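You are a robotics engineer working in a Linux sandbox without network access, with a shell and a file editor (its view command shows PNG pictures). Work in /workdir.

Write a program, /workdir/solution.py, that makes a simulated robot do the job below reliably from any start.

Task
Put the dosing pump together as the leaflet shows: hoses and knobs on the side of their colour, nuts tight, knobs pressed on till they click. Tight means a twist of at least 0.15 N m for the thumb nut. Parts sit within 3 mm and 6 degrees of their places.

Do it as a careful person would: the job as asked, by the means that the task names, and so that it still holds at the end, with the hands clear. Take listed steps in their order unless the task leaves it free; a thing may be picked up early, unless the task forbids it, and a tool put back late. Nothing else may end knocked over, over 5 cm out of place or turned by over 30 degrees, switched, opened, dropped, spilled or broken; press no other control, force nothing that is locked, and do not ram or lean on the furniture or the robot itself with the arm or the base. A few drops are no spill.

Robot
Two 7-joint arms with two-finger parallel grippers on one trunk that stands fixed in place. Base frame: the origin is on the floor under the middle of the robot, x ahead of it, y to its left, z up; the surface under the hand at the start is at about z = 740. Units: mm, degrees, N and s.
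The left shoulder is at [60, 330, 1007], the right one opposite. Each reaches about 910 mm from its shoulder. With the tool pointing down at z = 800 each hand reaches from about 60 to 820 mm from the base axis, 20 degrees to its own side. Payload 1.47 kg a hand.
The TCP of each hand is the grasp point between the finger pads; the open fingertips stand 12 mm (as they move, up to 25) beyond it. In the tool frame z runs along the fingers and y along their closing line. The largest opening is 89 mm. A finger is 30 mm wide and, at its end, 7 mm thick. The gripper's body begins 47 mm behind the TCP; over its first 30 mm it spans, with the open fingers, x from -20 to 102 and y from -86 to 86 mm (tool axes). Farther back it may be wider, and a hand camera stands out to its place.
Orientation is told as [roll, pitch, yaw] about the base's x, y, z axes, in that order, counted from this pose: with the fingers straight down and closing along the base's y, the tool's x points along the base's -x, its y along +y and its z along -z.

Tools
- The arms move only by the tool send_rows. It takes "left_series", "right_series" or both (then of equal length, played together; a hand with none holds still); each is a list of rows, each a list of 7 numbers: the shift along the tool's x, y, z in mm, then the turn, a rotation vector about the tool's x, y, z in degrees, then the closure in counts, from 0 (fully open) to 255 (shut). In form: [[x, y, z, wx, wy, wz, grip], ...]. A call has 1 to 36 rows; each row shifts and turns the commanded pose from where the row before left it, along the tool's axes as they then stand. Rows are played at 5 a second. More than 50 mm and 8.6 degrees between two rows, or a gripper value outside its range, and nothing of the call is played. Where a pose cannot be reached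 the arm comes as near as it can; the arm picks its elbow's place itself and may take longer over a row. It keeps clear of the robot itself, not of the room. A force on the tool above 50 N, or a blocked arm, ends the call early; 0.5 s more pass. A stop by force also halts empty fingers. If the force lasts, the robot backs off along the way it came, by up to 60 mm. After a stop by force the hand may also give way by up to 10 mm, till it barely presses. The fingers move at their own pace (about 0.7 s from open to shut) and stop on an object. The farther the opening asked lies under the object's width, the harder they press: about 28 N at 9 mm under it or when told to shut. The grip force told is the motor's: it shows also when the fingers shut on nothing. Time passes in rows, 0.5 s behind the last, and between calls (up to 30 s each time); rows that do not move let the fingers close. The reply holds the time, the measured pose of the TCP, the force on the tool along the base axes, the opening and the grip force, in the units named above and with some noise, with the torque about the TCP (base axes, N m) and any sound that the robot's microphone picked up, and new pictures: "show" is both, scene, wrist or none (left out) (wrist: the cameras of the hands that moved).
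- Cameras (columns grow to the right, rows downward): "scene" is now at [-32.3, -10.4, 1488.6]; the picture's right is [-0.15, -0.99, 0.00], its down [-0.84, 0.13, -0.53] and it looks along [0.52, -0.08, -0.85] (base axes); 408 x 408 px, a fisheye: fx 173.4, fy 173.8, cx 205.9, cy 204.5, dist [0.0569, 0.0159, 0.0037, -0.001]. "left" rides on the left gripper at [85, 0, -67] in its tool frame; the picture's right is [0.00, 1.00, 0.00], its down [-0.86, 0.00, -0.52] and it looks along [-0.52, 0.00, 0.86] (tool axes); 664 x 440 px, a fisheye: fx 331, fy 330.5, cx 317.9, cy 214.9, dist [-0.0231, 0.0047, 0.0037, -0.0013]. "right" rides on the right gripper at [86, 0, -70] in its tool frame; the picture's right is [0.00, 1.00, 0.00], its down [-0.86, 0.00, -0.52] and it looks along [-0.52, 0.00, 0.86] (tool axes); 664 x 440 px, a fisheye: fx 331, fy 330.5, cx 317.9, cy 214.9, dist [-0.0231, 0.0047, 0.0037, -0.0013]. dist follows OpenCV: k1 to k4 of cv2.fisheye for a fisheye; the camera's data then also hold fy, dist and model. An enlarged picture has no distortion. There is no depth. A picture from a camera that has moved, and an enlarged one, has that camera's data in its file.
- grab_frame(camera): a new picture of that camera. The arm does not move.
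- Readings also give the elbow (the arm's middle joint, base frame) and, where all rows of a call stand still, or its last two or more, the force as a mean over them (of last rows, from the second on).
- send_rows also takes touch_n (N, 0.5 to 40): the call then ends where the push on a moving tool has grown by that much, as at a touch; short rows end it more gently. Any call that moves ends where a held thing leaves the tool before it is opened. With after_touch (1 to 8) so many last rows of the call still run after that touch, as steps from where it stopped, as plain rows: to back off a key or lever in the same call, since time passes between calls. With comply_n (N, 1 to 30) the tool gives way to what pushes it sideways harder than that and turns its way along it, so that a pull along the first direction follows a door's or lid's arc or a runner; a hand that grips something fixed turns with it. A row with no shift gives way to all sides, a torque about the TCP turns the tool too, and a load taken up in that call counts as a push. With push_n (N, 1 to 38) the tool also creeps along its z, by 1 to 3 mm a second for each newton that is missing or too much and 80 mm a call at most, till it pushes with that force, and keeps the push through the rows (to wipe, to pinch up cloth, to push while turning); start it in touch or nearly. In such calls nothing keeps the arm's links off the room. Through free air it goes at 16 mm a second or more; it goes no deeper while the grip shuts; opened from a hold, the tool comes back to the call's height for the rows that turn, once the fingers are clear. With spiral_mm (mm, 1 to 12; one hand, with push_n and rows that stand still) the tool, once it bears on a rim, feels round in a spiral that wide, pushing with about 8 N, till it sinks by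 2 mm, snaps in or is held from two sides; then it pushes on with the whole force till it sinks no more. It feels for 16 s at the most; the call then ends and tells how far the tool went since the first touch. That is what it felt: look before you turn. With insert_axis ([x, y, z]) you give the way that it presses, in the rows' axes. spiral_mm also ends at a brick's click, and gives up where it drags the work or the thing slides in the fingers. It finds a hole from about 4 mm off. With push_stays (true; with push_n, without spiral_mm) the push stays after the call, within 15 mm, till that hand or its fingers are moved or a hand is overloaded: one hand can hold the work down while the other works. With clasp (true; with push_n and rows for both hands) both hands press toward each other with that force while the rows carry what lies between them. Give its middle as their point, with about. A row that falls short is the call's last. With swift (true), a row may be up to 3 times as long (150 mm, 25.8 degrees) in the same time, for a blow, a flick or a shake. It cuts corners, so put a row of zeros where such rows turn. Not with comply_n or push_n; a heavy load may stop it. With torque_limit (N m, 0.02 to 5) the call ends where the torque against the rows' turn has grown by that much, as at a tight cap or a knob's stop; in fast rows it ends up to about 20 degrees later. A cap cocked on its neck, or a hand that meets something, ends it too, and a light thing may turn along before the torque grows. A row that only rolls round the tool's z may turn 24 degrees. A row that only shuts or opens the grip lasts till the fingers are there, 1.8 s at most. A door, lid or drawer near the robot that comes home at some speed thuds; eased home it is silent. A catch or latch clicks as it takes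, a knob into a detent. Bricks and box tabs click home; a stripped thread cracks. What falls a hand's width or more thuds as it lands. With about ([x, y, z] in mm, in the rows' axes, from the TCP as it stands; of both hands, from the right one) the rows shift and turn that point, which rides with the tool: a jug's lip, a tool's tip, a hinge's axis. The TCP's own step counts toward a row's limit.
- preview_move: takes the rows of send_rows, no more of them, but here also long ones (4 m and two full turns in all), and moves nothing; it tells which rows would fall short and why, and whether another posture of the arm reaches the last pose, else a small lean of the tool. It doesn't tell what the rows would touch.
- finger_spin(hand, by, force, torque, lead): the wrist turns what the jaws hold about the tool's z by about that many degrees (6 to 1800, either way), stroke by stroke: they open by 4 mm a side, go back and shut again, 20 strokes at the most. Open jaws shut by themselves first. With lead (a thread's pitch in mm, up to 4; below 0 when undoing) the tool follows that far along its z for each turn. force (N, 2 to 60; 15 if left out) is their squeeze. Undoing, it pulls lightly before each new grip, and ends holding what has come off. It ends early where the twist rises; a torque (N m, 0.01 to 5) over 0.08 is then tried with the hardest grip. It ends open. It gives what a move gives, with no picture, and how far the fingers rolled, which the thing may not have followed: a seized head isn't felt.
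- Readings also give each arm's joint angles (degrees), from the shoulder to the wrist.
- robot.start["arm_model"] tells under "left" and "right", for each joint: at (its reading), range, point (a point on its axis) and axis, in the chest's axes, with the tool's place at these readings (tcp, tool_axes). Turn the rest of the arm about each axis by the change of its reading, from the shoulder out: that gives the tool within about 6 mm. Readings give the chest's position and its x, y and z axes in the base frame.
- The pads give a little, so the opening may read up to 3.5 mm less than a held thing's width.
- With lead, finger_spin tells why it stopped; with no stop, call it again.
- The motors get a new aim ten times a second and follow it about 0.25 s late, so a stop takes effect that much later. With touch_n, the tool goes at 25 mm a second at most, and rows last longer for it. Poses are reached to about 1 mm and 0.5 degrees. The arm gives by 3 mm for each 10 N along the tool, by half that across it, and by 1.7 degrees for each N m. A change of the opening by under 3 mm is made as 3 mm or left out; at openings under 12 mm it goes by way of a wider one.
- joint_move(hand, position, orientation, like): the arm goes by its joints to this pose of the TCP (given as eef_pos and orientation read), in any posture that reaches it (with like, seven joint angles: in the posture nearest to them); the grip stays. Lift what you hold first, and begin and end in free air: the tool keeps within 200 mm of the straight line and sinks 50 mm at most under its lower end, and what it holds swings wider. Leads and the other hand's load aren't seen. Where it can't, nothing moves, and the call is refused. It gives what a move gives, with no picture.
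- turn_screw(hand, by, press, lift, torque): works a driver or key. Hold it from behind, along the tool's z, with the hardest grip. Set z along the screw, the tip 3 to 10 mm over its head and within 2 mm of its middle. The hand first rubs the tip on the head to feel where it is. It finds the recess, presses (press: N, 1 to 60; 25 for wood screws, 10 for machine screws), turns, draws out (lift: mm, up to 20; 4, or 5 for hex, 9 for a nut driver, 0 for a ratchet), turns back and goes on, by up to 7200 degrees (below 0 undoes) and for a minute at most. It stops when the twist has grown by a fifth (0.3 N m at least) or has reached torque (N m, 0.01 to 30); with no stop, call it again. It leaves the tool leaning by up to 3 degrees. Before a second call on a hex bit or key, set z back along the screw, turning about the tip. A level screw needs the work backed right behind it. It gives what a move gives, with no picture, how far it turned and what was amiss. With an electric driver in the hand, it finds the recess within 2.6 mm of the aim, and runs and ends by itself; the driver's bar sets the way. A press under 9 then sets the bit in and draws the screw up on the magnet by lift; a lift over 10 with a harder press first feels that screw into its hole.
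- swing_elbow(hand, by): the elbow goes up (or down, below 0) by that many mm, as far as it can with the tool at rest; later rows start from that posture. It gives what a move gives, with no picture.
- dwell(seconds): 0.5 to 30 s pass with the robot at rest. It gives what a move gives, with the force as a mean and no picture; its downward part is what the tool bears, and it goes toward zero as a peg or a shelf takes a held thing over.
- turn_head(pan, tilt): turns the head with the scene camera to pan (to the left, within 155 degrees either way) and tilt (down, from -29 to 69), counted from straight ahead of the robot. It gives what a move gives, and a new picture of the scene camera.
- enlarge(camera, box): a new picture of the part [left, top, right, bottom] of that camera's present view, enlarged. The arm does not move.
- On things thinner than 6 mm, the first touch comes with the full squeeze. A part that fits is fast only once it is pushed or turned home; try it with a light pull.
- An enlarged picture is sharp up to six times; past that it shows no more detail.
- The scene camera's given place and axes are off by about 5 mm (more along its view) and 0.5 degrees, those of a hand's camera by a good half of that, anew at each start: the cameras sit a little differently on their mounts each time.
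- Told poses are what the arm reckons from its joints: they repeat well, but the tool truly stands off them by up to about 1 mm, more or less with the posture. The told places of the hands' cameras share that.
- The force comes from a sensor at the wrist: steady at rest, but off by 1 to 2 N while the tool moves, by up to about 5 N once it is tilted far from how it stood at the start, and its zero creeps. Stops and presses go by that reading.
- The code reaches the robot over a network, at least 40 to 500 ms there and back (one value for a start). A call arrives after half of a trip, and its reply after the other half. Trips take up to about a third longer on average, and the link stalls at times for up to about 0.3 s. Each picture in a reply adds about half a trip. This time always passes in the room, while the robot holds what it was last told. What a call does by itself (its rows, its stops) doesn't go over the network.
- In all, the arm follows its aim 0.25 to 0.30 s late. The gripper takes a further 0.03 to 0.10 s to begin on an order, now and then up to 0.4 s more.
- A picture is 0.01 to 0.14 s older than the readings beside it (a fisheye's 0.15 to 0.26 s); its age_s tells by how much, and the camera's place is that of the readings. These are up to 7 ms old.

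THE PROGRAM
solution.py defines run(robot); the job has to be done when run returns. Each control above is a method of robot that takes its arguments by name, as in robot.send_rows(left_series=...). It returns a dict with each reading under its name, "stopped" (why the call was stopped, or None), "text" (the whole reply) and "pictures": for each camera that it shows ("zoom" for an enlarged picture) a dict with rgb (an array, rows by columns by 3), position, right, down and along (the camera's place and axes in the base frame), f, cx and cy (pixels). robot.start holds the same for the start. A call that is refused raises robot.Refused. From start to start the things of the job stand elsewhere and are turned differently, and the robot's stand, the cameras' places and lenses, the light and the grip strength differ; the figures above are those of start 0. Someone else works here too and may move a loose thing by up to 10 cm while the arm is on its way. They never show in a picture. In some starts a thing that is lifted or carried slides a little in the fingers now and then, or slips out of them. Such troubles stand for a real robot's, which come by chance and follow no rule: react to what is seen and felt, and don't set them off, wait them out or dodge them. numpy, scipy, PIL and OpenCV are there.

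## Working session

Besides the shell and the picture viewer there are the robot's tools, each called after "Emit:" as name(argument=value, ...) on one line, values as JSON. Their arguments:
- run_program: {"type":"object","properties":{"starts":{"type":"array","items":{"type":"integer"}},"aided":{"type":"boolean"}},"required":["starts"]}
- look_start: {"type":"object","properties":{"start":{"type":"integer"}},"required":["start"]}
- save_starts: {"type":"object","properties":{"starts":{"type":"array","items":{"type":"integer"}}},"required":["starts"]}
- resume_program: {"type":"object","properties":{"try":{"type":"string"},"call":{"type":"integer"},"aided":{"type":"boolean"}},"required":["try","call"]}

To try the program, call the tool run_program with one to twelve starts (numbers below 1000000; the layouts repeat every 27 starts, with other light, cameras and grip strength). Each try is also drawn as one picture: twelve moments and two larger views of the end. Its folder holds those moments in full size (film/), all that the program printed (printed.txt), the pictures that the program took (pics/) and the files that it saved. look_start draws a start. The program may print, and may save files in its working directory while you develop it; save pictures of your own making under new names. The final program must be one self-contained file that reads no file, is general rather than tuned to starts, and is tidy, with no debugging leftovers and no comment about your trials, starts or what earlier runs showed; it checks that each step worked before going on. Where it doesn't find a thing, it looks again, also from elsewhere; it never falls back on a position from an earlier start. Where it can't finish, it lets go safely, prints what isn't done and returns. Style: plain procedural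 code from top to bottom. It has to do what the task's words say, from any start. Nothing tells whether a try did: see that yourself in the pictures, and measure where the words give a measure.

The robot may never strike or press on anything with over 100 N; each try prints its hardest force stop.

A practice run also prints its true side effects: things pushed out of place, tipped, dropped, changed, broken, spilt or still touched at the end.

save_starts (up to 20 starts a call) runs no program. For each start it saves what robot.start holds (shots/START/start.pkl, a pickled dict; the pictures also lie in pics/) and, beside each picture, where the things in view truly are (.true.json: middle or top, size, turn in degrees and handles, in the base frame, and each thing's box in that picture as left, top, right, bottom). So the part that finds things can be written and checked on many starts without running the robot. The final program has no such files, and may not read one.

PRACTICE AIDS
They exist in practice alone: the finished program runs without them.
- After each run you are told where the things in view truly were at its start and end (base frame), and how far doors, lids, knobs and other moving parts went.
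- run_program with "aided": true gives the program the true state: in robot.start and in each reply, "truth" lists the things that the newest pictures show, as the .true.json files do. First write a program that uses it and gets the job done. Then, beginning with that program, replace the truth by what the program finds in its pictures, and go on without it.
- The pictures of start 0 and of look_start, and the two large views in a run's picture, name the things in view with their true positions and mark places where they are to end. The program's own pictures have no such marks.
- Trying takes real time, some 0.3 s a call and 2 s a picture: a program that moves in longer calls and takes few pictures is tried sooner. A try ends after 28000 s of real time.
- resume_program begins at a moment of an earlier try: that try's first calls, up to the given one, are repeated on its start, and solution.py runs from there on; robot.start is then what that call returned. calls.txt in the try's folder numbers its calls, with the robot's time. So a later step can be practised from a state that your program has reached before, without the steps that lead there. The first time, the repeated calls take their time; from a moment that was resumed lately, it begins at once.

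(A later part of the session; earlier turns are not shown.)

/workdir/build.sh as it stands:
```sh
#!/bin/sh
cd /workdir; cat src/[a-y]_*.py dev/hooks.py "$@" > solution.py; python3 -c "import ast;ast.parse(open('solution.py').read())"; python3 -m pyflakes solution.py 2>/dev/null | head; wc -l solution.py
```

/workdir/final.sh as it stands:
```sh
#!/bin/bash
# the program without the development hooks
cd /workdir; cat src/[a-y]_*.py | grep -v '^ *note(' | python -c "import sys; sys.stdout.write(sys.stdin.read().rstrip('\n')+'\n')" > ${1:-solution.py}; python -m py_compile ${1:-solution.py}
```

```bash
cd /workdir; cat src/b_shapes.py src/e_find.py
```

```text
# ---------------------------------------------------------------- shapes
# A shape is a list of convex solids: (corners, colour, layer). A solid hides the outline of
# those on its own or a lower layer; one without a colour only hides.

SIDE = {"yellow": -1, "blue": 1}
HEAD = {colour: shift(60 * side, 30, 0) for colour, side in SIDE.items()}
SOCKET = {colour: shift(60 * side, -10, 0) for colour, side in SIDE.items()}
KNOB_SHAFT = {colour: shift(27 * side, -62, 0) for colour, side in SIDE.items()}

# The parts, in the leaflet's order. width: between the pads; tip: the fingertips' height on the part;
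# entry: how far above its seat it comes near other things; rest: how far above its seat it rests
# before it is made fast; play: how much higher it may seem without being caught on a rim;
# spins: turns that leave it the same; the others: how the hand may stand on it.
ALL_ROUND = range(0, 360, 20)
Kind = namedtuple("Kind", "width tip entry rest play spins headings tilts asides")
KINDS = {"rotor": Kind(18, 5, 52, 0, 2, (0, 180), (0, 180), (0, 10, 20), (0, -6, 6)),
         "roller": Kind(15, 8.5, 40, 0, 2, ALL_ROUND, (0, 180), (0,), (-8.5,)),
         "hose": Kind(12, 8, 20, 0, 2, (0,), (0, 90, 180, 270), (0, 8, 16), (0,)),
         "cover": Kind(20, 31.5, 25, 0, 2, (0,), ALL_ROUND, (0, 8, 16), (0,)),
         "nut": Kind(24, 2, 10, 5.7, 1.1, ALL_ROUND, range(0, 360, 40), (0,), (0, -5, 5)),
         "knob": Kind(22, 3, 11, 0.5, 3.5, ALL_ROUND, range(0, 360, 40), (0, 10, 20), (0, -5, 5))}
ROUND = ("roller", "nut", "knob")
# Large parts come first, so that their details are not taken for small parts.
STOCK = (("cover", [None] * 2), ("hose", SIDE), ("rotor", [None] * 2), ("knob", SIDE), ("nut", [None] * 2),
         ("roller", [None] * 4))


def box(x0, x1, y0, y1, z0, z1):
    return np.array([[x, y, z] for x in (x0, x1) for y in (y0, y1) for z in (z0, z1)], float)


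def lathe(profile, x=0.0, y=0.0, sides=40):
    a = np.arange(sides) * 2 * np.pi / sides
    return np.vstack([np.c_[x + r * np.cos(a), y + r * np.sin(a), np.full(sides, z)] for r, z in profile])


def horseshoe(radius, legs, z, count=17):
    """Points along a half circle on the +y side, with straight legs toward -y."""
    a = np.linspace(0, np.pi, count)
    arc = np.c_[radius * np.cos(a), radius * np.sin(a)]
    return np.c_[np.vstack([[radius, -legs], arc, [-radius, -legs]]), np.full(count + 2, z)]


def wall(inner, outer, legs, z0, z1, colour):
    rims = np.stack([horseshoe(r, legs, z) for r in (inner, outer) for z in (z0, z1)], 1)
    return [(np.vstack(pair), colour, 0) for pair in zip(rims, rims[1:])]


def tube(path, radius, colour):
    a = np.arange(12)[:, None] * np.pi / 6
    across = np.cross(np.gradient(path, axis=0), [0, 0, 1])
    across /= np.linalg.norm(across, axis=1)[:, None]
    rims = path[:, None] + radius * (np.cos(a) * across[:, None] + np.sin(a) * [0, 0, 1])
    return [(np.vstack(pair), colour, 0) for pair in zip(rims, rims[1:])]


def placed(shape, pose):
    return [(apply(pose, corners), colour, layer) for corners, colour, layer in shape]


def opaque(shape):
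    return [solid for solid in shape if solid[1] != "clear"]


def crisp(shape):
    """The shape without the outlines that are too faint on the pump."""
    return [(corners, None if colour == "beige" else colour, layer) for corners, colour, layer in opaque(shape)]


def as_hider(shape, layer):
    return [(corners, None, layer) for corners, _, _ in opaque(shape)]


def corners_of(shape, pose):
    return apply(pose, np.vstack([solid[0] for solid in shape]))


def pump_shape():
    shape = []
    for colour, side in SIDE.items():
        frame = [box(-34.4, 34.4, y, y + 1.8, 0, 5.7) for y in (-8.4, 6.6)]
        frame += [box(x, x + 1.8, -8.4, 8.4, 0, 5.7) for x in (-34.4, 32.6)]
        shaft = [(box(-3, 3, -6, 6, 0, 18), None, 1), (lathe([(2.8, 18), (2.8, 43)], sides=16), None, 1),
                 (lathe([(2.8, 43), (2.8, 51), (1.8, 52)], sides=16), "edge", 3)]
        shape += placed([(corners, colour, 0) for corners in frame], SOCKET[colour])
        shape += placed(wall(32.1, 35, 29.8, 0, 9.5, "dark") + shaft, HEAD[colour])
        shape += placed([(lathe([(3, 0), (3, 9.8), (2, 10.8)], sides=16), "edge", 1)], KNOB_SHAFT[colour])
        shape.append((box(48 * side, 106 * side, -72, -56, 0, 0), colour, 0))
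    return shape


def part_shape(kind, colour):
    if kind == "rotor":
        shape = [(lathe([(21.5, 0), (21.5, 3)], sides=64), "red", 0), (box(-6, 6, -9, 9, 3, 23.8), "red", 0),
                 (box(-3.4, 3.4, -6.4, 6.4, 23.8, 23.8), "dark", 1)]
        for x in (-14, 14):
            shape += [(lathe([(2.5, 3), (2.5, 17)], x, sides=12), None, 0),
                      (lathe([(2.5, 17), (1.5, 18)], x, sides=20), "steel", 1)]
        return shape
    if kind == "roller":
        body = lathe([(7.25, 0), (7.5, 0.25), (7.5, 17.5), (7, 18)])
        return [(body, "white", 0), (lathe([(2.95, 16.85)]), "dark", 1)]
    if kind == "hose":
        block = np.vstack([box(-32, 32, -6, 6, 1, 23), box(-31, 31, -5, 5, 0, 24)])
        barb = [(lathe([(3, 6), (3, 14)], sides=12), None, 0),
                (lathe([(1.5, 12), (3, 14.6), (3, 18)], sides=16), colour, 0)]
        barbs = placed(barb, shift(-27, 0, 10.5) @ turn(x=90)) + placed(barb, shift(27, 0, 10.5) @ turn(x=90))
        end = np.array([[27, 6, 10.5], [27, 8.7, 10.5]])
        path = np.vstack([end, horseshoe(27, 17.4, 4.3) + [0, 40, 0], end[::-1] * [-1, 1, 1]])
        return [(block, colour, 0)] + barbs + tube(path, 4.2, "beige")
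    if kind == "cover":
        plate = np.vstack([horseshoe(38.9, 29, z, 33) for z in (28.7, 29.3)])
        boss = lathe([(10, 29.5), (10, 41.6), (9.6, 42)])
        return [(plate, "clear", 0), (boss, "black", 1), (lathe([(3.75, 41.6)]), "dark", 2)]
    if kind == "nut":
        body = lathe([(11.4, 0), (12, 0.6), (12, 12.3), (11.4, 12.9)])
        return [(body, "black", 0), (lathe([(3.3, 12.4)]), "dark", 1)]
    return [(lathe([(9.5, 0), (10.5, 1), (10.5, 16.4), (8.9, 18)]), colour, 0)]


def finger_length(opening):
    """How far the fingertips stand beyond the TCP."""
    return float(np.interp(opening, [0, 20, 30, 47, 68, 89], [24.8, 25.0, 24.6, 23.2, 19.4, 12.2]))


def finger_shape(opening):
    tip, half = finger_length(opening), opening / 2
    shape = [(box(-20, 32, -45, 45, -70, -47), None, 9)]
    for side in (-1, 1):
        pad = box(-15.5, 15.5, half * side, (half + 8) * side, tip - 30, tip)
        root = box(-15.5, 15.5, half * side, (half + 22) * side, tip - 60, tip - 30)
        shape.append((np.vstack([pad, root]), None, 9))
    return shape


def patch(x0, x1, y0, y1, z, step=1.5):
    return np.array([[x, y, z] for x in np.arange(x0, x1 + 0.1, step) for y in np.arange(y0, y1 + 0.1, step)])


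def ring(inner, outer, z):
    points = patch(-outer, outer, -outer, outer, z)
    radius = np.hypot(points[:, 0], points[:, 1])
    return points[(inner <= radius) & (radius <= outer)]


def border(corners, step=3.0):
    """Points along the closed line through the corners."""
    sides = zip(corners, np.roll(corners, -1, 0))
    return np.vstack([np.linspace(a, b, int(np.linalg.norm(b - a) / step) + 1, endpoint=False) for a, b in sides])


def rectangle(x, y, z):
    return border(np.array([[x, y, z], [-x, y, z], [-x, -y, z], [x, -y, z]], float))


def tops(shape):
    """Points along the upper rims of the solids."""
    rims = [cv2.convexHull(corners[:, :2].astype(np.float32))[:, 0] for corners, _, _ in shape]
    return np.vstack([border(np.c_[rim, np.full(len(rim), solid[0][:, 2].max())]) for rim, solid in zip(rims, shape)])


def marks(kind, colour):
    """What a thing looks like from above: (colour, weight, points that should or should not show it)."""
    if kind == "pump":
        labels = [(hue, 0.3, patch(-26, 26, -5, 5, 0) + [77 * side, -64, 0]) for hue, side in SIDE.items()]
        frames = [(hue, 0.4, apply(SOCKET[hue], rectangle(33, 7, 5))) for hue in SIDE]
        return labels + frames + [(hue, -0.3, rectangle(45, 70, 0) + [-60 * side, 0, 0]) for hue, side in SIDE.items()]
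    if kind == "tray":
        return [("brown", 1, rectangle(122, 112, 4)), ("brown", -1, rectangle(138, 128, 4))]
    if kind == "rotor":
        pins = np.vstack([ring(0, 1.5, 18) + [x, 0, 0] for x in (-14, 14)])
        return [("red", 1, ring(10, 19, 3)), ("red", -1, ring(26, 30, 3)), ("red", -0.3, pins), ("white", 0.2, pins)]
    if kind == "roller":
        return [("white", 1, ring(4.5, 6.5, 18)), ("white", -1, ring(14, 17, 9))]
    if kind == "hose":
        return [(colour, 0.7, patch(-30, 30, -3, 3, 24)), (colour, -1, rectangle(42, 22, 12)),
                ("beige", 0.4, border(horseshoe(27, 30, 6)) + [0, 40, 0])]
    if kind == "cover":
        inside, outside = border(horseshoe(35, 25, 29)), border(horseshoe(46, 35, 20))
        return [("black", 0.5, ring(5, 8, 42)), ("black", -0.5, ring(22, 25, 36)), ("clear", 0.7, inside),
                ("clear", -0.7, outside), ("brown", -0.4, inside), ("brown", 0.4, outside)]
    if kind == "nut":
        return [("black", 1, ring(5, 10, 13)), ("black", -1.5, ring(17, 20, 6))]
    return [(colour, 1, ring(0, 8, 18)), (colour, -3, ring(18, 21, 9))]


PUMP = pump_shape()
PUMP_BODY = [(box(-115, 115, -80, 80, TABLE - DECK, 0), None, 0)]
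PUMP_TOPS = np.vstack([tops(PUMP_BODY), tops(PUMP) * [1, 1, 0] + [0, 0, 30]])
TRAY_BODY = [(box(-130, 130, -120, 120, 0, 9), None, 0)]
STUDS = [(apply(head, lathe([(3, 18), (3, 52)], sides=12)), None, 8) for head in HEAD.values()]


# ---------------------------------------------------------------- finding and measuring

def nearer_hand(place):
    return min(HANDS, key=lambda hand: np.linalg.norm(job.shoulder[hand] - place[:3, 3]))


def encloses(shape, pose, place, margin=0.0):
    """Whether the shape, seen from above, takes in the place."""
    rim = cv2.convexHull(corners_of(shape, pose)[:, :2].astype(np.float32))
    return cv2.pointPolygonTest(rim, place[:2, 3].tolist(), True) > -margin


def floor_at(place):
    if encloses(PUMP_BODY, job.pump, place):
        return DECK
    return TRAY if any(encloses(TRAY_BODY, tray, place) for tray in job.trays) else TABLE


def find_pump():
    """Looks for the pump with the head."""
    for pan, y in ((0, 0), (25, 250), (-25, -250)):
        job.lens["scene"] = call("turn_head", pan=pan, tilt=45)["pictures"]["scene"]
        view = zoom("scene", box(400, 900, y - 190, y + 190, TABLE, DECK))
        for score, pose in spot(view, "pump", None, shift(620, y, DECK), 330)[:1]:
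            if score > 0.7:
                job.pump = pose
                return
    raise Trouble("the pump was not found")


def spot_pump(hand, radius):
    """Looks for the pump from above, near where it was."""
    for twist in (0, 50, -50):
        view = overview(hand, job.pump, twist)
        for score, pose in spot(view, "pump", None, at_height(job.pump, DECK), radius)[:1]:
            pose, share = fit(view, pump_with_parts(), pose, [6, 6, 2, 0.3, 0.3, 3], 6)
            note("spot pump", score, share, pose[:3, 3].round(1))
            if score > 0.45 and share > 0.4:
                job.pump = at_height(level(pose), DECK)
                return
    raise Trouble("the pump was lost from sight")


def calibrate(hand):
    """Finds how the hand's camera really sits, from views of the pump with the hand turned."""
    middle = within_reach(hand, outward_pose(hand, [*job.pump[:2, 3], LOOK_Z]))[:3, 3]
    inward = (job.shoulder[hand] - middle) * [1, 1, 0]
    tools, pumps = [], []
    for back, twist in ((0, -120), (0, 0), (0, 120), (60, 40), (40, -60), (40, 80)):
        jump(hand, outward_pose(hand, middle + back * inward / np.linalg.norm(inward), twist))
        call("dwell", seconds=0.5)
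        view = zoom(hand, corners_of(PUMP, job.pump))
        pump, _ = fit(view, PUMP, job.pump, [5, 5, 5, 0.3, 0.3, 2], 8)
        pump, share = fit(view, PUMP, pump, [5, 5, 5, 1, 1, 2], 1)
        if share > 0.5:
            tools.append(view.tool)
            pumps.append(pump)
        if len(tools) == 4:
            break
    if len(tools) < 3:
        raise Trouble(f"the {hand} camera does not show the pump clearly")

    def errors(values):
        offs = [inverse(job.pump @ nudge(values[6:])) @ tool @ nudge(values[:6]) @ inverse(tool) @ pump
                for tool, pump in zip(tools, pumps)]
        return np.concatenate([np.r_[off[:3, 3] / 0.15, rotvec(off) / 0.1] for off in offs])

    values = np.zeros(12)
    for softness in (100, 3):
        values = robust_solve(errors, values, np.array([3, 3, 3, 0.3, 0.3, 0.3, 20, 20, 0.3, 0.1, 0.1, 5]), softness)
    note("calib", hand, np.round(values, 2), np.abs(errors(values)).max())
    job.mount_error[hand] = inverse(job.mount[hand]) @ nudge(values[:6]) @ job.mount[hand] @ job.mount_error[hand]
    job.pump = level(job.pump @ nudge(values[6:] * [1, 1, 0, 0, 0, 1]))


def find_tray(hand):
    """Finds the tray on the hand's side of the pump; gives a view of it."""
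    expected = shift(job.pump[0, 3] + 25, job.pump[1, 3] + (290 if hand == "left" else -290), TRAY)
    for x, twist in ((0, 0), (-80, 40), (80, -40)):
        view = overview(hand, shift(x) @ expected, twist)
        for score, pose in spot(view, "tray", None, expected, 170)[:1]:
            if score > 0.6:
                job.trays.append(pose)
                return view
    raise Trouble(f"the {hand} tray was not found")


def recognise(parts, views, least, anywhere):
    """Gives each part the likeliest place in the views, [(view, its middle)], if one scores at least so much."""
    for part in parts:
        known = [(other.shape, other.pose) for other in job.loose if other.pose is not None]
        known += [(other.shape, job.pump @ other.seat) for other in job.fitted]
        sides = [tray[1, 3] for tray in job.trays]
        found = []
        for (view, middle), z in product(views, (TRAY, DECK) if anywhere else (TRAY,)):
            for score, pose in spot(view, part.kind, part.colour, at_height(middle, z), 170):
                floor = floor_at(pose)
                if abs(floor - z) <= (TRAY - TABLE) * anywhere and min(sides) - 130 < pose[1, 3] < max(sides) + 130:
                    score -= sum(0.12 for tool in job.failed if apart(tool, pose) < 15)
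                    if score > least and not any(encloses(shape, place, pose, 2) for shape, place in known):
                        found.append((score, at_height(pose, floor)))
        if found:
            part.pose = max(found, key=lambda entry: entry[0])[1]
            part.home = part.home if part.pose[2, 3] == DECK else part.pose
            note("found", part.kind, part.colour, part.pose[:3, 3].round(), round(heading(part.pose[:3, 0])), [round(f[0], 2) for f in found])


def search(near=None):
    """Looks for the parts whose place is not known: near a place first, then all round the work,
    and then again from other sides, asking less of their looks."""
    places = [*job.trays, job.pump, *(shift(-200) @ place for place in (job.pump, *job.trays))]
    if near is not None:
        places = [near] + sorted(places, key=lambda place: apart(place, near))
    for (twist, least), place in product(((0, 0.83), (60, 0.7), (-60, 0.55)), places):
        missing = [part for part in job.loose if part.pose is None]
        if not missing:
            return
        recognise(missing, [(overview(nearer_hand(place), place, twist), place)], least, anywhere=True)
    if any(part.pose is None for part in job.loose):
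        raise Trouble("not found: " + ", ".join(part.kind for part in job.loose if part.pose is None))


def survey():
    """Finds the pump, the trays and the parts, and calibrates the hands' cameras."""
    for hand in HANDS:
        park(hand)
    find_pump()
    views = []
    for hand in HANDS:
        spot_pump(hand, 60)
        calibrate(hand)
        views.append((find_tray(hand), job.trays[-1]))
    for kind, colours in STOCK:
        for colour in colours:
            shape = part_shape(kind, colour)
            job.loose.append(SimpleNamespace(kind=kind, colour=colour, shape=shape, tops=tops(shape),
                                             pose=None, home=None, seat=None))
    recognise(job.loose, views, 0.65, anywhere=False)
    search()


def pump_with_parts():
    """The pump's shape, with what its parts hide of it."""
    hiders = [placed(as_hider(part.shape, 3 if part.kind == "nut" else 2), part.seat) for part in job.fitted]
    return sum(hiders, PUMP)


def sight_pump(hand, seat, hiders=()):
    """Measures the pump, most exactly at the seat; tells whether it stands about where it did."""
    view = zoom(hand, corners_of(PUMP, job.pump))
    view.hiders += hiders
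    pivot = seat @ shift(z=20)
    pump = at_height(job.pump, DECK)
    for reach in (2.5, 6, 2.5):
        pump, share = fit(view, pump_with_parts(), pump, [reach, reach, 0.7, 0.15, 0.15, reach / 2], reach, pivot)
        note("pump", np.round((inverse(job.pump @ seat) @ pump @ seat)[:3, 3], 2), np.round(rotvec(inverse(job.pump) @ pump), 2), share)
        if share > 0.55:
            job.pump = level(pump @ pivot) @ inverse(pivot)
            return True
    return False


def fit_loose(view, part, reach):
    """The pose of a loose part near where it was, and the share of its outline that is seen there."""
    def best_of(guesses, spread, reach):
        return max((fit(view, part.shape, guess, spread, reach) for guess in guesses), key=lambda entry: entry[1])

    perched = 2.0 * (floor_at(part.pose) == DECK or slant(part.pose) > 1)
    spread = [reach, reach, perched, perched, perched, 0 if part.kind in ROUND else 4]
    pose, share = fit(view, part.shape, part.pose, spread, reach)
    if share < 0.75:
        # A strong inner edge can catch the outline a little off its place.
        polished = best_of([slide(angle, 1) @ pose for angle in range(0, 360, 60)], spread, 0.6)
        pose, share = max((pose, share), polished, key=lambda entry: entry[1])
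    if share < 0.65 and part.kind not in ROUND:
        # It may rest with one side on something.
        middle = shift(*part.tops.mean(0))
        leans = [turn(*slide(angle, 14)[:2, 3]) for angle in range(0, 360, 45)]
        guesses = [raised(part.pose, 7) @ middle @ lean @ inverse(middle) for lean in leans]
        leaning = best_of(guesses, [4, 4, 5, 6, 6, 6], 5)
        if leaning[1] > 0.78 and slant(leaning[0]) < 28:
            pose, share = leaning
    return pose, share


def sight_loose(hand, part, reach):
    """Measures a loose part; tells whether it stands within about `reach` of where it did."""
    view = zoom(hand, corners_of(part.shape, part.pose), 8 + reach)
    pose, share = fit_loose(view, part, reach)
    note("loose", part.kind, reach, np.round((inverse(part.pose) @ pose)[:3, 3], 2), np.round(rotvec(inverse(part.pose) @ pose), 1), share)
    seen = share > (0.42 if floor_at(part.pose) == DECK else 0.5)
    if seen:
        part.pose = pose
    return seen


def sight_held():
    """Measures how the held part sits in the fingers; tells whether it was seen there."""
    held, shape = job.held, job.held.part.shape
    view = zoom(held.hand, corners_of(shape, tool_pose(held.hand) @ held.pose))
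    view.hiders += placed(STUDS, job.pump)
    pads = level(inverse(held.pose) @ shift(z=18))
    slides = (*np.arange(0, KINDS[held.part.kind].tip + 1 - held.part.tops[:, 2].max(), -3), 3)
    pose, share = fit(view, opaque(shape), view.tool @ held.pose, [0.5, 0.5, 3, 0, 0.7, 0], 1.5, pads, slides)
    if held.part.kind == "cover":
        pose, _ = fit(view, shape, pose, [0.2, 0.2, 0.2, 0, 0.5, 3], 2.5, pads)
    note("held", held.part.kind, np.round((inverse(view.tool @ held.pose @ pads) @ pose @ pads)[:3, 3], 1), np.round(rotvec(inverse(view.tool @ held.pose @ pads) @ pose @ pads), 1)[1:], share)
    if share > 0.4:
        held.pose = inverse(view.tool) @ pose
    return share > 0.4


def sight_seated(hand, part, seat, height):
    """Where a part that should stand `height` over its seat stands, in the seat's frame; None if it is not there."""
    goal = job.pump @ seat
    view = zoom(hand, corners_of(part.shape, raised(goal, height)), 12)
    view.hiders += placed(STUDS, job.pump)
    if part.kind == "hose":
        view.hiders += placed([(box(-34.4, 34.4, -8.4, 8.4, 0, 5.7), None, 0)], goal)
    spread = [0.4, 0.4, 1.5, 0, 0, 2 if part.kind in ("rotor", "hose") else 0]
    pose, share = fit(view, crisp(part.shape), raised(goal, height), spread, 1.5, heights=(0, 4, 8))
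    note("seated", part.kind, height, np.round((inverse(goal) @ pose)[:3, 3], 1), np.round(rotvec(inverse(goal) @ pose), 1)[2], share)
    return inverse(goal) @ pose if share > 0.46 else None
```

```bash
cd /workdir; ./build.sh dev/flip.py; ls runs | tail -8; sed -n 1,200p src/d_vision.py | head -10; grep -n "def holding" -A28 src/g_steps.py
```

```text
1507 solution.py
041_start1
041_start11
041_start14
041_start16
041_start4
041_start5
041_start6
041_start9
# ---------------------------------------------------------------- cameras

def camera_pose(picture):
    pose = shift(*picture["position"])
    axes = np.array([picture["right"], picture["down"], picture["along"]]).T
    pose[:3, :3] = Rotation.from_matrix(axes).as_matrix()
    return pose


def project(lens, points):
42:def holding():
43-    return reading(job.held.hand, "opening") > job.held.width - 4
44-
45-
46-def check_hold():
47-    if not holding():
48-        lose(job.held.part, tool_pose(job.held.hand), "slipped out of the fingers")
49-
50-
51-def grasp(part, way):
52-    """Grips the part, looking at it from high above and again from close by; tells whether that worked."""
53-    hand, planned = way.hand, part.pose
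54-    approach(hand, part.pose @ way.grip)
55-    set_fingers(hand, way.opening)
56-    if not sight_loose(hand, part, 5):
57-        return False
58-    if slant(part.pose) > slant(planned) + 6:
59-        # The grip has to be chosen anew for a part that leans.
60-        raise Lost(part.pose)
61-    near = part.pose @ shift(z=SECOND_LOOK) @ way.grip
62-    line(hand, within_reach(hand, at_height(near, LOOK_Z)))
63-    line(hand, within_reach(hand, near), step=20, settle=3)
64-    if not sight_loose(hand, part, 1.5):
65-        return False
66-    take_bearings(hand)
67-    line(hand, part.pose @ way.grip, step=3, touch_n=5, settle=1)
68-    miss = (inverse(tool_pose(hand)) @ part.pose @ way.grip)[:3, 3]
69-    if np.linalg.norm(miss) > 3:
70-        note("blocked", miss.round(1))
```

Emit:
run_program(starts=[1,3,7,10,14,20], aided=true)

```text
start 1: the program ran to its end; ended at 596 s after 344 calls; force stops 0; side effects: none; picture: runs/042_start1/film.png
truly, at the start (base frame, mm): dosing pump middle [578.0, -50.0, 792.0], turned -14.0 degrees; pump rotor middle [565.0, 170.0, 756.0], turned -90.0 degrees; pump roller middle [545.0, 235.0, 753.0], turned -90.0 degrees; pump roller middle [595.0, 235.0, 753.0], turned -90.0 degrees; yellow pump hose middle [682.0, 185.0, 755.0], turned -90.0 degrees; pump cover middle [685.0, 300.0, 765.0], turned -90.0 degrees; pump rotor middle [571.0, -265.0, 756.0], turned -88.0 degrees; pump roller middle [553.0, -331.0, 753.0], turned -88.0 degrees; pump roller middle [603.0, -329.0, 753.0], turned -88.0 degrees; blue pump hose middle [689.0, -277.0, 755.0], turned -88.0 degrees; pump cover middle [695.0, -391.0, 765.0], turned -88.0 degrees; thumb nut middle [550.0, 285.0, 750.0], turned -90.0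 degrees; yellow speed knob middle [585.0, 335.0, 753.0], turned -90.0 degrees; thumb nut middle [560.0, -381.0, 750.0], turned -88.0 degrees; blue speed knob middle [596.0, -430.0, 753.0], turned -88.0 degrees; spray rose middle [590.0, -655.0, 754.0], turned -90.0 degrees
truly, at the end (base frame, mm): dosing pump middle [578.0, -50.0, 792.0], turned -14.0 degrees; pump rotor middle [567.0, 172.0, 756.0], turned -89.0 degrees; pump roller middle [545.0, 235.0, 753.0], turned -90.0 degrees; pump roller middle [595.0, 235.0, 753.0], turned -90.0 degrees; yellow pump hose middle [682.0, 185.0, 755.0], turned -90.0 degrees; pump cover middle [529.0, -2.0, 813.0], turned -14.0 degrees; pump rotor middle [571.0, -265.0, 756.0], turned -88.0 degrees; pump roller middle [553.0, -331.0, 753.0], turned -88.0 degrees; pump roller middle [603.0, -329.0, 753.0], turned -88.0 degrees; blue pump hose middle [689.0, -277.0, 755.0], turned -88.0 degrees; pump cover middle [645.0, -31.0, 813.0], turned -15.0 degrees; thumb nut middle [550.0, 285.0, 750.0], turned -90.0 degrees; yellow speed knob middle [585.0, 335.0, 753.0], turned -90.0 degrees; thumb nut middle [560.0, -381.0, 750.0], turned -88.0 degrees; blue speed knob middle [596.0, -430.0, 753.0], turned -88.0 degrees; spray rose middle [590.0, -655.0, 754.0], turned -90.0 degrees
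A cover lay on its back.
A cover could not be taken where it was last seen.
A cover slipped out of the fingers.
A cover lay on its back.
DONE
A cover lay on its back.
DONE

start 3: the program ran to its end; ended at 402 s after 245 calls; force stops 0; side effects: none; picture: runs/042_start3/film.png
truly, at the start (base frame, mm): dosing pump middle [596.0, -46.0, 792.0], turned 78.0 degrees; pump rotor middle [518.0, 173.0, 756.0], turned -88.0 degrees; pump roller middle [495.0, 237.0, 753.0], turned -88.0 degrees; pump roller middle [545.0, 239.0, 753.0], turned -88.0 degrees; yellow pump hose middle [635.0, 193.0, 755.0], turned -88.0 degrees; pump cover middle [633.0, 308.0, 765.0], turned -88.0 degrees; pump rotor middle [515.0, -250.0, 756.0], turned -90.0 degrees; pump roller middle [495.0, -315.0, 753.0], turned -90.0 degrees; pump roller middle [545.0, -315.0, 753.0], turned -90.0 degrees; blue pump hose middle [632.0, -265.0, 755.0], turned -90.0 degrees; pump cover middle [635.0, -380.0, 765.0], turned -90.0 degrees; thumb nut middle [498.0, 287.0, 750.0], turned -88.0 degrees; yellow speed knob middle [531.0, 339.0, 753.0], turned -88.0 degrees; thumb nut middle [500.0, -365.0, 750.0], turned -90.0 degrees; blue speed knob middle [535.0, -415.0, 753.0], turned -90.0 degrees; brown rinse aid tray middle [580.0, -325.0, 746.0], turned -90.0 degrees
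truly, at the end (base frame, mm): dosing pump middle [596.0, -46.0, 792.0], turned 78.0 degrees; pump rotor middle [513.0, 173.0, 756.0], turned -87.0 degrees; pump roller middle [489.0, 236.0, 753.0], turned -87.0 degrees; pump roller middle [539.0, 239.0, 753.0], turned -87.0 degrees; yellow pump hose middle [630.0, 195.0, 755.0], turned -87.0 degrees; pump cover middle [549.0, -99.0, 813.0], turned 78.0 degrees; pump rotor middle [518.0, -250.0, 756.0], turned -91.0 degrees; pump roller middle [497.0, -314.0, 753.0], turned -91.0 degrees; pump roller middle [547.0, -315.0, 753.0], turned -91.0 degrees; blue pump hose middle [635.0, -266.0, 755.0], turned -90.0 degrees; pump cover middle [575.0, 19.0, 813.0], turned 78.0 degrees; thumb nut middle [491.0, 287.0, 750.0], turned -87.0 degrees; yellow speed knob middle [523.0, 339.0, 753.0], turned -87.0 degrees; thumb nut middle [502.0, -364.0, 750.0], turned -91.0 degrees; blue speed knob middle [536.0, -415.0, 753.0], turned -91.0 degrees; spray rose middle [540.0, -655.0, 754.0], turned -90.0 degrees
A cover lay on its back.
DONE
A cover lay on its back.
DONE

start 7: the program ran to its end; ended at 146 s after 71 calls; force stops 0; side effects: none; picture: runs/042_start7/film.png
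truly, at the start (base frame, mm): dosing pump middle [664.0, -85.0, 792.0], turned 102.0 degrees; pump rotor middle [615.0, 120.0, 756.0], turned -90.0 degrees; pump roller middle [595.0, 185.0, 753.0], turned -90.0 degrees; pump roller middle [645.0, 185.0, 753.0], turned -90.0 degrees; yellow pump hose middle [732.0, 135.0, 755.0], turned -90.0 degrees; pump cover middle [735.0, 250.0, 765.0], turned -90.0 degrees; pump rotor middle [615.0, -315.0, 756.0], turned -85.0 degrees; pump roller middle [601.0, -382.0, 753.0], turned -85.0 degrees; pump roller middle [651.0, -377.0, 753.0], turned -85.0 degrees; blue pump hose middle [733.0, -320.0, 755.0], turned -85.0 degrees; pump cover middle [746.0, -434.0, 765.0], turned -85.0 degrees; thumb nut middle [600.0, 235.0, 750.0], turned -90.0 degrees; yellow speed knob middle [635.0, 285.0, 753.0], turned -90.0 degrees; thumb nut middle [610.0, -431.0, 750.0], turned -85.0 degrees; blue speed knob middle [649.0, -478.0, 753.0], turned -85.0 degrees
truly, at the end (base frame, mm): dosing pump middle [635.0, -87.0, 792.0], turned 103.0 degrees; pump rotor middle [615.0, 120.0, 756.0], turned -90.0 degrees; pump roller middle [595.0, 185.0, 753.0], turned -90.0 degrees; pump roller middle [645.0, 185.0, 753.0], turned -90.0 degrees; yellow pump hose middle [732.0, 135.0, 755.0], turned -90.0 degrees; pump cover middle [675.0, 271.0, 765.0], turned -92.0 degrees; pump rotor middle [615.0, -315.0, 756.0], turned -85.0 degrees; pump roller middle [601.0, -382.0, 753.0], turned -85.0 degrees; pump roller middle [651.0, -377.0, 753.0], turned -85.0 degrees; blue pump hose middle [733.0, -320.0, 755.0], turned -85.0 degrees; pump cover middle [746.0, -434.0, 765.0], turned -85.0 degrees; thumb nut middle [600.0, 235.0, 750.0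], turned -90.0 degrees; yellow speed knob middle [635.0, 285.0, 753.0], turned -90.0 degrees; thumb nut middle [610.0, -431.0, 750.0], turned -85.0 degrees; blue speed knob middle [649.0, -478.0, 753.0], turned -85.0 degrees; brown rinse aid tray middle [686.0, -384.0, 746.0], turned -85.0 degrees
A cover could not be taken where it was last seen.
FAILED [[  0.00149088   0.99999889   0.         730.46915222]
 [ -0.99999889   0.00149088   0.         248.95413476]
 [  0.           0.           1.         744.        ]
 [  0.           0.           0.           1.        ]]

start 10: the program ran to its end; ended at 119 s after 66 calls; force stops 0; side effects: none; picture: runs/042_start10/film.png
truly, at the start (base frame, mm): dosing pump middle [571.0, -88.0, 792.0], turned -180.0 degrees; pump rotor middle [570.0, 120.0, 756.0], turned -90.0 degrees; pump roller middle [551.0, 186.0, 753.0], turned -90.0 degrees; pump roller middle [601.0, 185.0, 753.0], turned -90.0 degrees; yellow pump hose middle [688.0, 135.0, 755.0], turned -90.0 degrees; pump cover middle [691.0, 250.0, 765.0], turned -90.0 degrees; pump rotor middle [565.0, -300.0, 756.0], turned -90.0 degrees; pump roller middle [545.0, -365.0, 753.0], turned -90.0 degrees; pump roller middle [595.0, -365.0, 753.0], turned -90.0 degrees; blue pump hose middle [682.0, -315.0, 755.0], turned -90.0 degrees; pump cover middle [685.0, -430.0, 765.0], turned -90.0 degrees; thumb nut middle [556.0, 236.0, 750.0], turned -90.0 degrees; yellow speed knob middle [591.0, 285.0, 753.0], turned -90.0 degrees; thumb nut middle [550.0, -415.0, 750.0], turned -90.0 degrees; blue speed knob middle [585.0, -465.0, 753.0], turned -90.0 degrees; brown rinse aid tray middle [630.0, -375.0, 746.0], turned -90.0 degrees
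truly, at the end (base frame, mm): dosing pump middle [571.0, -88.0, 792.0], turned -180.0 degrees; pump rotor middle [570.0, 120.0, 756.0], turned -90.0 degrees; pump roller middle [551.0, 186.0, 753.0], turned -90.0 degrees; pump roller middle [601.0, 185.0, 753.0], turned -90.0 degrees; yellow pump hose middle [688.0, 135.0, 755.0], turned -90.0 degrees; pump cover middle [691.0, 250.0, 765.0], turned -90.0 degrees; pump rotor middle [565.0, -300.0, 756.0], turned -90.0 degrees; pump roller middle [539.0, -358.0, 753.0], turned -75.0 degrees; pump roller middle [587.0, -349.0, 753.0], turned -90.0 degrees; blue pump hose middle [682.0, -315.0, 755.0], turned -90.0 degrees; pump cover middle [483.0, -392.0, 774.0], turned -124.0 degrees; thumb nut middle [556.0, 236.0, 750.0], turned -90.0 degrees; yellow speed knob middle [591.0, 285.0, 753.0], turned -90.0 degrees; thumb nut middle [550.0, -415.0, 750.0], turned -89.0 degrees; blue speed knob middle [585.0, -465.0, 753.0], turned -90.0 degrees; spray rose middle [590.0, -705.0, 754.0], turned -90.0 degrees
A cover slipped out of the fingers.
FAILED [[  0.71876612  -0.69524963  -0.00179473 400.45001727]
 [ -0.69524828  -0.71876832   0.00138973   0.87857321]
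 [ -0.0022562    0.00024889  -0.99999742 980.62543348]
 [  0.           0.           0.           1.        ]]

start 14: the program ran to its end; ended at 476 s after 245 calls; force stops 0; side effects: none; picture: runs/042_start14/film.png
truly, at the start (base frame, mm): dosing pump middle [511.0, -89.0, 792.0], turned -19.0 degrees; pump rotor middle [515.0, 120.0, 756.0], turned -90.0 degrees; pump roller middle [495.0, 185.0, 753.0], turned -90.0 degrees; pump roller middle [545.0, 185.0, 753.0], turned -90.0 degrees; yellow pump hose middle [632.0, 135.0, 755.0], turned -90.0 degrees; pump cover middle [635.0, 250.0, 765.0], turned -90.0 degrees; pump rotor middle [527.0, -296.0, 756.0], turned -100.0 degrees; pump roller middle [496.0, -356.0, 753.0], turned -100.0 degrees; pump roller middle [546.0, -365.0, 753.0], turned -100.0 degrees; blue pump hose middle [640.0, -331.0, 755.0], turned -100.0 degrees; pump cover middle [623.0, -445.0, 765.0], turned -100.0 degrees; thumb nut middle [500.0, 235.0, 750.0], turned -90.0 degrees; yellow speed knob middle [535.0, 285.0, 753.0], turned -90.0 degrees; thumb nut middle [493.0, -407.0, 750.0], turned -100.0 degrees; blue speed knob middle [519.0, -462.0, 753.0], turned -100.0 degrees; brown detergent tray middle [580.0, 195.0, 746.0], turned -90.0 degrees
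truly, at the end (base frame, mm): dosing pump middle [511.0, -89.0, 792.0], turned -19.0 degrees; pump rotor middle [515.0, 120.0, 756.0], turned -90.0 degrees; pump roller middle [495.0, 185.0, 753.0], turned -90.0 degrees; pump roller middle [545.0, 185.0, 753.0], turned -90.0 degrees; yellow pump hose middle [632.0, 135.0, 755.0], turned -90.0 degrees; pump cover middle [465.0, -36.0, 813.0], turned -20.0 degrees; pump rotor middle [527.0, -296.0, 756.0], turned -100.0 degrees; pump roller middle [496.0, -356.0, 753.0], turned -100.0 degrees; pump roller middle [546.0, -365.0, 753.0], turned -100.0 degrees; blue pump hose middle [640.0, -331.0, 755.0], turned -100.0 degrees; pump cover middle [580.0, -76.0, 813.0], turned -19.0 degrees; thumb nut middle [500.0, 235.0, 750.0], turned -90.0 degrees; yellow speed knob middle [535.0, 285.0, 753.0], turned -90.0 degrees; thumb nut middle [493.0, -407.0, 750.0], turned -100.0 degrees; blue speed knob middle [519.0, -462.0, 753.0], turned -100.0 degrees; brown rinse aid tray middle [578.0, -381.0, 746.0], turned -100.0 degrees
A cover lay on its back.
DONE
A cover lay on its back.
DONE

start 20: the program ran to its end; ended at 599 s after 278 calls; force stops 0; side effects: none; picture: runs/042_start20/film.png
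truly, at the start (base frame, mm): dosing pump middle [510.0, -88.0, 792.0], turned -82.0 degrees; pump rotor middle [519.0, 126.0, 756.0], turned -92.0 degrees; pump roller middle [501.0, 192.0, 753.0], turned -92.0 degrees; pump roller middle [551.0, 191.0, 753.0], turned -92.0 degrees; yellow pump hose middle [637.0, 138.0, 755.0], turned -92.0 degrees; pump cover middle [643.0, 253.0, 765.0], turned -92.0 degrees; pump rotor middle [510.0, -309.0, 756.0], turned -85.0 degrees; pump roller middle [496.0, -375.0, 753.0], turned -85.0 degrees; pump roller middle [546.0, -371.0, 753.0], turned -85.0 degrees; blue pump hose middle [628.0, -312.0, 755.0], turned -85.0 degrees; pump cover middle [642.0, -427.0, 765.0], turned -85.0 degrees; thumb nut middle [508.0, 242.0, 750.0], turned -92.0 degrees; yellow speed knob middle [544.0, 291.0, 753.0], turned -92.0 degrees; thumb nut middle [506.0, -425.0, 750.0], turned -85.0 degrees; blue speed knob middle [546.0, -471.0, 753.0], turned -85.0 degrees; brown rinse aid tray middle [582.0, -377.0, 746.0], turned -85.0 degrees
truly, at the end (base frame, mm): dosing pump middle [509.0, -89.0, 792.0], turned -82.0 degrees; pump rotor middle [519.0, 126.0, 756.0], turned -92.0 degrees; pump roller middle [501.0, 192.0, 753.0], turned -92.0 degrees; pump roller middle [551.0, 191.0, 753.0], turned -92.0 degrees; yellow pump hose middle [637.0, 138.0, 755.0], turned -92.0 degrees; pump cover middle [534.0, -25.0, 813.0], turned -83.0 degrees; pump rotor middle [510.0, -309.0, 756.0], turned -85.0 degrees; pump roller middle [496.0, -375.0, 753.0], turned -85.0 degrees; pump roller middle [546.0, -371.0, 753.0], turned -85.0 degrees; blue pump hose middle [628.0, -312.0, 755.0], turned -85.0 degrees; pump cover middle [553.0, -143.0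, 813.0], turned -82.0 degrees; thumb nut middle [508.0, 242.0, 750.0], turned -92.0 degrees; yellow speed knob middle [544.0, 291.0, 753.0], turned -92.0 degrees; thumb nut middle [506.0, -425.0, 750.0], turned -85.0 degrees; blue speed knob middle [546.0, -471.0, 753.0], turned -85.0 degrees; brown rinse aid tray middle [582.0, -377.0, 746.0], turned -85.0 degrees
A cover lay on its back.
DONE
A cover could not be taken where it was last seen.
A cover lay on its back.
DONE
```

```bash
cd /workdir; ./final.sh; for s in 1 10 20; do echo == $s; grep -E "REVERSE|LAID|felt|pinched|taken|NOW|DONE|FAILED|put down|grip|blocked" runs/042_start$s/log.txt | cut -c1-220; done
```

```text
== 1
[91|51] grip 19.9 21.8 [-0.1 -0.2  0.3] [-0.1 -0.4  0.2]
[110|61] REVERSE [  0.  -1. -10.] 6.4 [-3.7  1.5  2. ]
[136|74] LAID 74 [([436.0, 312.0, 761.0], -19.0, 180)]
[157|87] felt [ 0.2 -0.5  1. ] [0.  0.  0.9]
[160|89] pinched 6.4 [ 0.3 -0.1  0.1]
[179|99] taken 19.9 [-4.4  5.1  2.6] 6.4
[198|106] put down [ 1.   0.1 -3. ]
[208|113] NOW 113 [([416.0, 132.0, 761.0], 55.0, 0)]
[230|128] LOST cover [420. 130. 740.] could not be taken where it was last seen
[233|131] NOW 131 [([438.0, 193.0, 761.0], 62.0, 0)]
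[250|143] grip 19.6 22.0 [ 0.1 -0.3  0.1] [-0.2 -0.8  0.4]
[260|150] NOW 150 [([524.0, 167.0, 767.0], -178.0, 163)]
[330|188] felt [ 0.6 -0.3  5.1] [-0.1  0.1  0.5]
[332|190] pinched 7.6 [0.  0.  2.1]
[354|200] taken 19.6 [-3.6  3.5 -0.1] 6.7
[371|207] put down [ 0.4 -0.5  4.4]
[382|214] NOW 214 [([412.0, 127.0, 761.0], 67.0, 0)]
[401|226] grip 19.9 22.1 [0.2 0.  0. ] [-0.1 -1.  -0.3]
[422|243] DONE
[440|253] grip 19.6 21.6 [-0.1  0.4 -0.2] [ 0.3 -0.4  0.2]
[460|263] REVERSE [-0.  0.  5.] 6.4 [-7.   4.6  2.4]
[483|276] LAID 276 [([462.0, -414.0, 761.0], -33.0, 180)]
[505|289] felt [0.2 0.2 0.1] [ 0.  -0.4  0.2]
[507|291] pinched 6.4 [ 0.1 -0.2 -0.2]
[528|301] taken 19.9 [-3.7  1.3  1.5] 6.4
[546|308] put down [-0.3 -0.4 -3. ]
[554|314] NOW 314 [([422.0, 135.0, 761.0], -27.0, 0)]
[569|325] grip 19.6 21.7 [-0.4  0.3 -0.2] [-0.3 -0.5  0.2]
[591|342] DONE
== 10
[89|51] grip 20.0 28.5 [0.4 0.1 0.4] [ 0.1 -0.1 -0.4]
[107|61] REVERSE [  0.  -0. -10.] 0.0 [ 1.7  1.1 -1.2]
[117|65] FAILED [[  0.71876612  -0.69524963  -0.00179473 400.45001727]
== 20
[108|51] grip 20.0 27.6 [0.  0.  0.4] [-0.2 -0.5  0.4]
[130|61] REVERSE [-0. -1. -9.] 6.0 [-6.8  3.2 -5.4]
[158|74] LAID 74 [([396.0, 152.0, 761.0], -4.0, 180)]
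[194|89] felt [-0.  -0.2  0.9] [-0.1 -0.4  1.2]
[196|91] pinched 6.0 [ 0.  -0.1  0.4]
[218|101] taken 20.0 [-0.6  0.1  3.3] 6.0
[239|108] put down [ 0.6 -0.1 -2.1]
[251|115] NOW 115 [([355.0, 133.0, 761.0], 64.0, 0)]
[276|127] grip 20.0 28.3 [0.1 0.  0.2] [ 0.2 -0.5 -0.5]
[302|144] DONE
[324|154] grip 19.6 27.9 [0.1 0.2 0.8] [-0.1 -0.3  0.8]
[348|164] REVERSE [0. 0. 6.] 6.0 [-0.6 -0.1  0.4]
[377|177] LAID 177 [([432.0, -264.0, 761.0], 105.0, 180)]
[404|190] felt [ 0.1  0.1 -2.7] [-0.1 -0.3  0.6]
[407|192] pinched 0.0 [-0.2  0.  -0.1]
[410|194] LOST cover [ 425. -264.  740.] could not be taken where it was last seen
[416|198] NOW 198 [([356.0, -238.0, 761.0], 106.0, 155)]
[444|211] felt [ 0.7  0.2 -3.6] [-0.2 -0.1  0.2]
[446|213] pinched 10.4 [-1.9 -0.2  6.7]
[471|223] taken 20.0 [-4.2  5.3 -4.9] 6.4
[492|230] put down [ 0.8 -0.2 -1.7]
[502|236] NOW 236 [([362.0, 133.0, 761.0], -36.0, 0)]
[526|248] grip 19.6 27.9 [-0.3  0.2  0.2] [-1.  -1.1 -0.3]
[592|276] DONE
```

```bash
cd /workdir; ./final.sh; python dev/unused.py solution.py; awk 'length>120' solution.py; grep -n "note(" solution.py; wc -l solution.py; cp solution.py old5/final_043.py; cat dev/chk037.py
```

```text
unused def run
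spot unused {'score'}
1389 solution.py
import re
src=open('dev/chk032.py').read()
D={180:"641 -27 -104|R 685 24 804 75|r 689 37 804|r 682 10 804|Y 673 27 803 -104|C 689 23 813 -104|R 656 -92 804 -104|r 659 -78 804|r 653 -105 804|B 643 -89 803 -104|C 660 -93 813 -104|N 685 24 840|y 587 14 801|N 656 -92 840|b 574 -38 801",
182:"509 -89 -83|R 531 -26 804 -83|r 544 -132 804|r 533 -41 804|Y 518 -28 803 -83|C 536 -26 813 -83|R 546 -145 804 97|r 529 -13 804|r 548 -158 804|B 534 -146 803 -83|C 552 -144 813 -83|N 531 -26 840|y 444 -70 801|N 546 -145 840|b 451 -124 801",
184:"562 49 75|R 519 -2 804 -104|r 516 -15 804|r 544 101 804|Y 531 -5 803 75|C 514 1 813 73|R 549 114 804 72|r 522 11 804|r 553 128 804|B 561 111 803 75|C 544 116 813 75|N 518 -2 840|y 616 7 801|N 548 114 840|b 629 59 801",
185:"590 8 -56|R 582 74 804 -56|r 589 62 804|r 574 85 804|Y 571 67 803 -56|C 585 77 813 -56|R 649 -25 804 -56|r 657 -36 804|r 641 -13 804|B 639 -32 803 -56|C 653 -23 813 -56|N 581 74 840|y 524 -5 801|N 649 -25 840|b 554 -49 801",
186:"565 3 27|R 605 56 804 27|r 485 -3 804|r 617 63 804|Y 503 -9 803 27|C 603 61 813 26|R 498 2 804 -154|r 510 9 804|r 593 50 804|B 610 45 803 27|C 495 7 813 27|N 605 57 840|y 568 -65 801|N 497 3 840|b 617 -40 801",
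188:"569 -108 -86|R 595 -46 804 -86|r 605 -179 804|r 597 -61 804|Y 583 -47 803 -86|C 600 -45 813 -85|R 603 -165 804 95|r 595 -32 804|r 602 -151 804|B 591 -166 803 -86|C 608 -165 813 -86|N 595 -46 840|y 506 -85 801|N 603 -166 840|b 509 -139 801",
189:"589 54 -156|R 656 50 804 24|r 669 56 804|r 644 45 804|Y 651 62 803 -156|C 658 45 813 -156|R 547 2 804 -156|r 560 9 804|r 534 -3 804|B 542 14 803 -156|C 548 -2 813 -157|N 656 50 840|y 589 121 801|N 547 2 840|b 540 99 801",
190:"578 -50 -14|R 528 -6 804 -14|r 542 -10 804|r 630 -33 804|Y 524 -18 803 -14|C 528 -2 813 -15|R 643 -36 804 166|r 514 -3 804|r 657 -40 804|B 641 -48 803 -14|C 645 -30 813 -14|N 527 -6 840|y 537 -104 801|N 644 -36 840|b 589 -117 801",
196:"632 -87 103|R 590 -36 804 103|r 587 -22 804|r 593 -50 804|Y 628 -149 803 103|C 585 -37 813 103|R 617 -153 804 -77|r 613 -140 804|r 620 -167 804|B 602 -33 803 103|C 611 -154 813 102|N 589 -36 840|y 698 -100 801|N 616 -153 840|b 686 -47 801",
197:"612 -136 -85|R 648 -192 804 -84|r 638 -88 804|r 636 -60 804|Y 624 -75 803 -85|C 642 -73 813 -85|R 637 -74 804 95|r 649 -206 804|r 647 -179 804|B 635 -194 803 -85|C 653 -192 813 -85|N 636 -73 840|y 548 -115 801|N 647 -193 840|b 553 -168 801",
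201:"622 -83 -92|R 654 -25 804 -92|r 655 -11 804|r 654 -39 804|Y 642 -24 803 -92|C 659 -25 813 -92|R 650 -144 804 88|r 650 -131 804|r 649 -158 804|B 637 -144 803 -92|C 654 -144 813 -90|N 654 -24 840|y 561 -54 801|N 650 -144 840|b 559 -108 801"}
import numpy as np
exec(src[src.index("G={"):])
```

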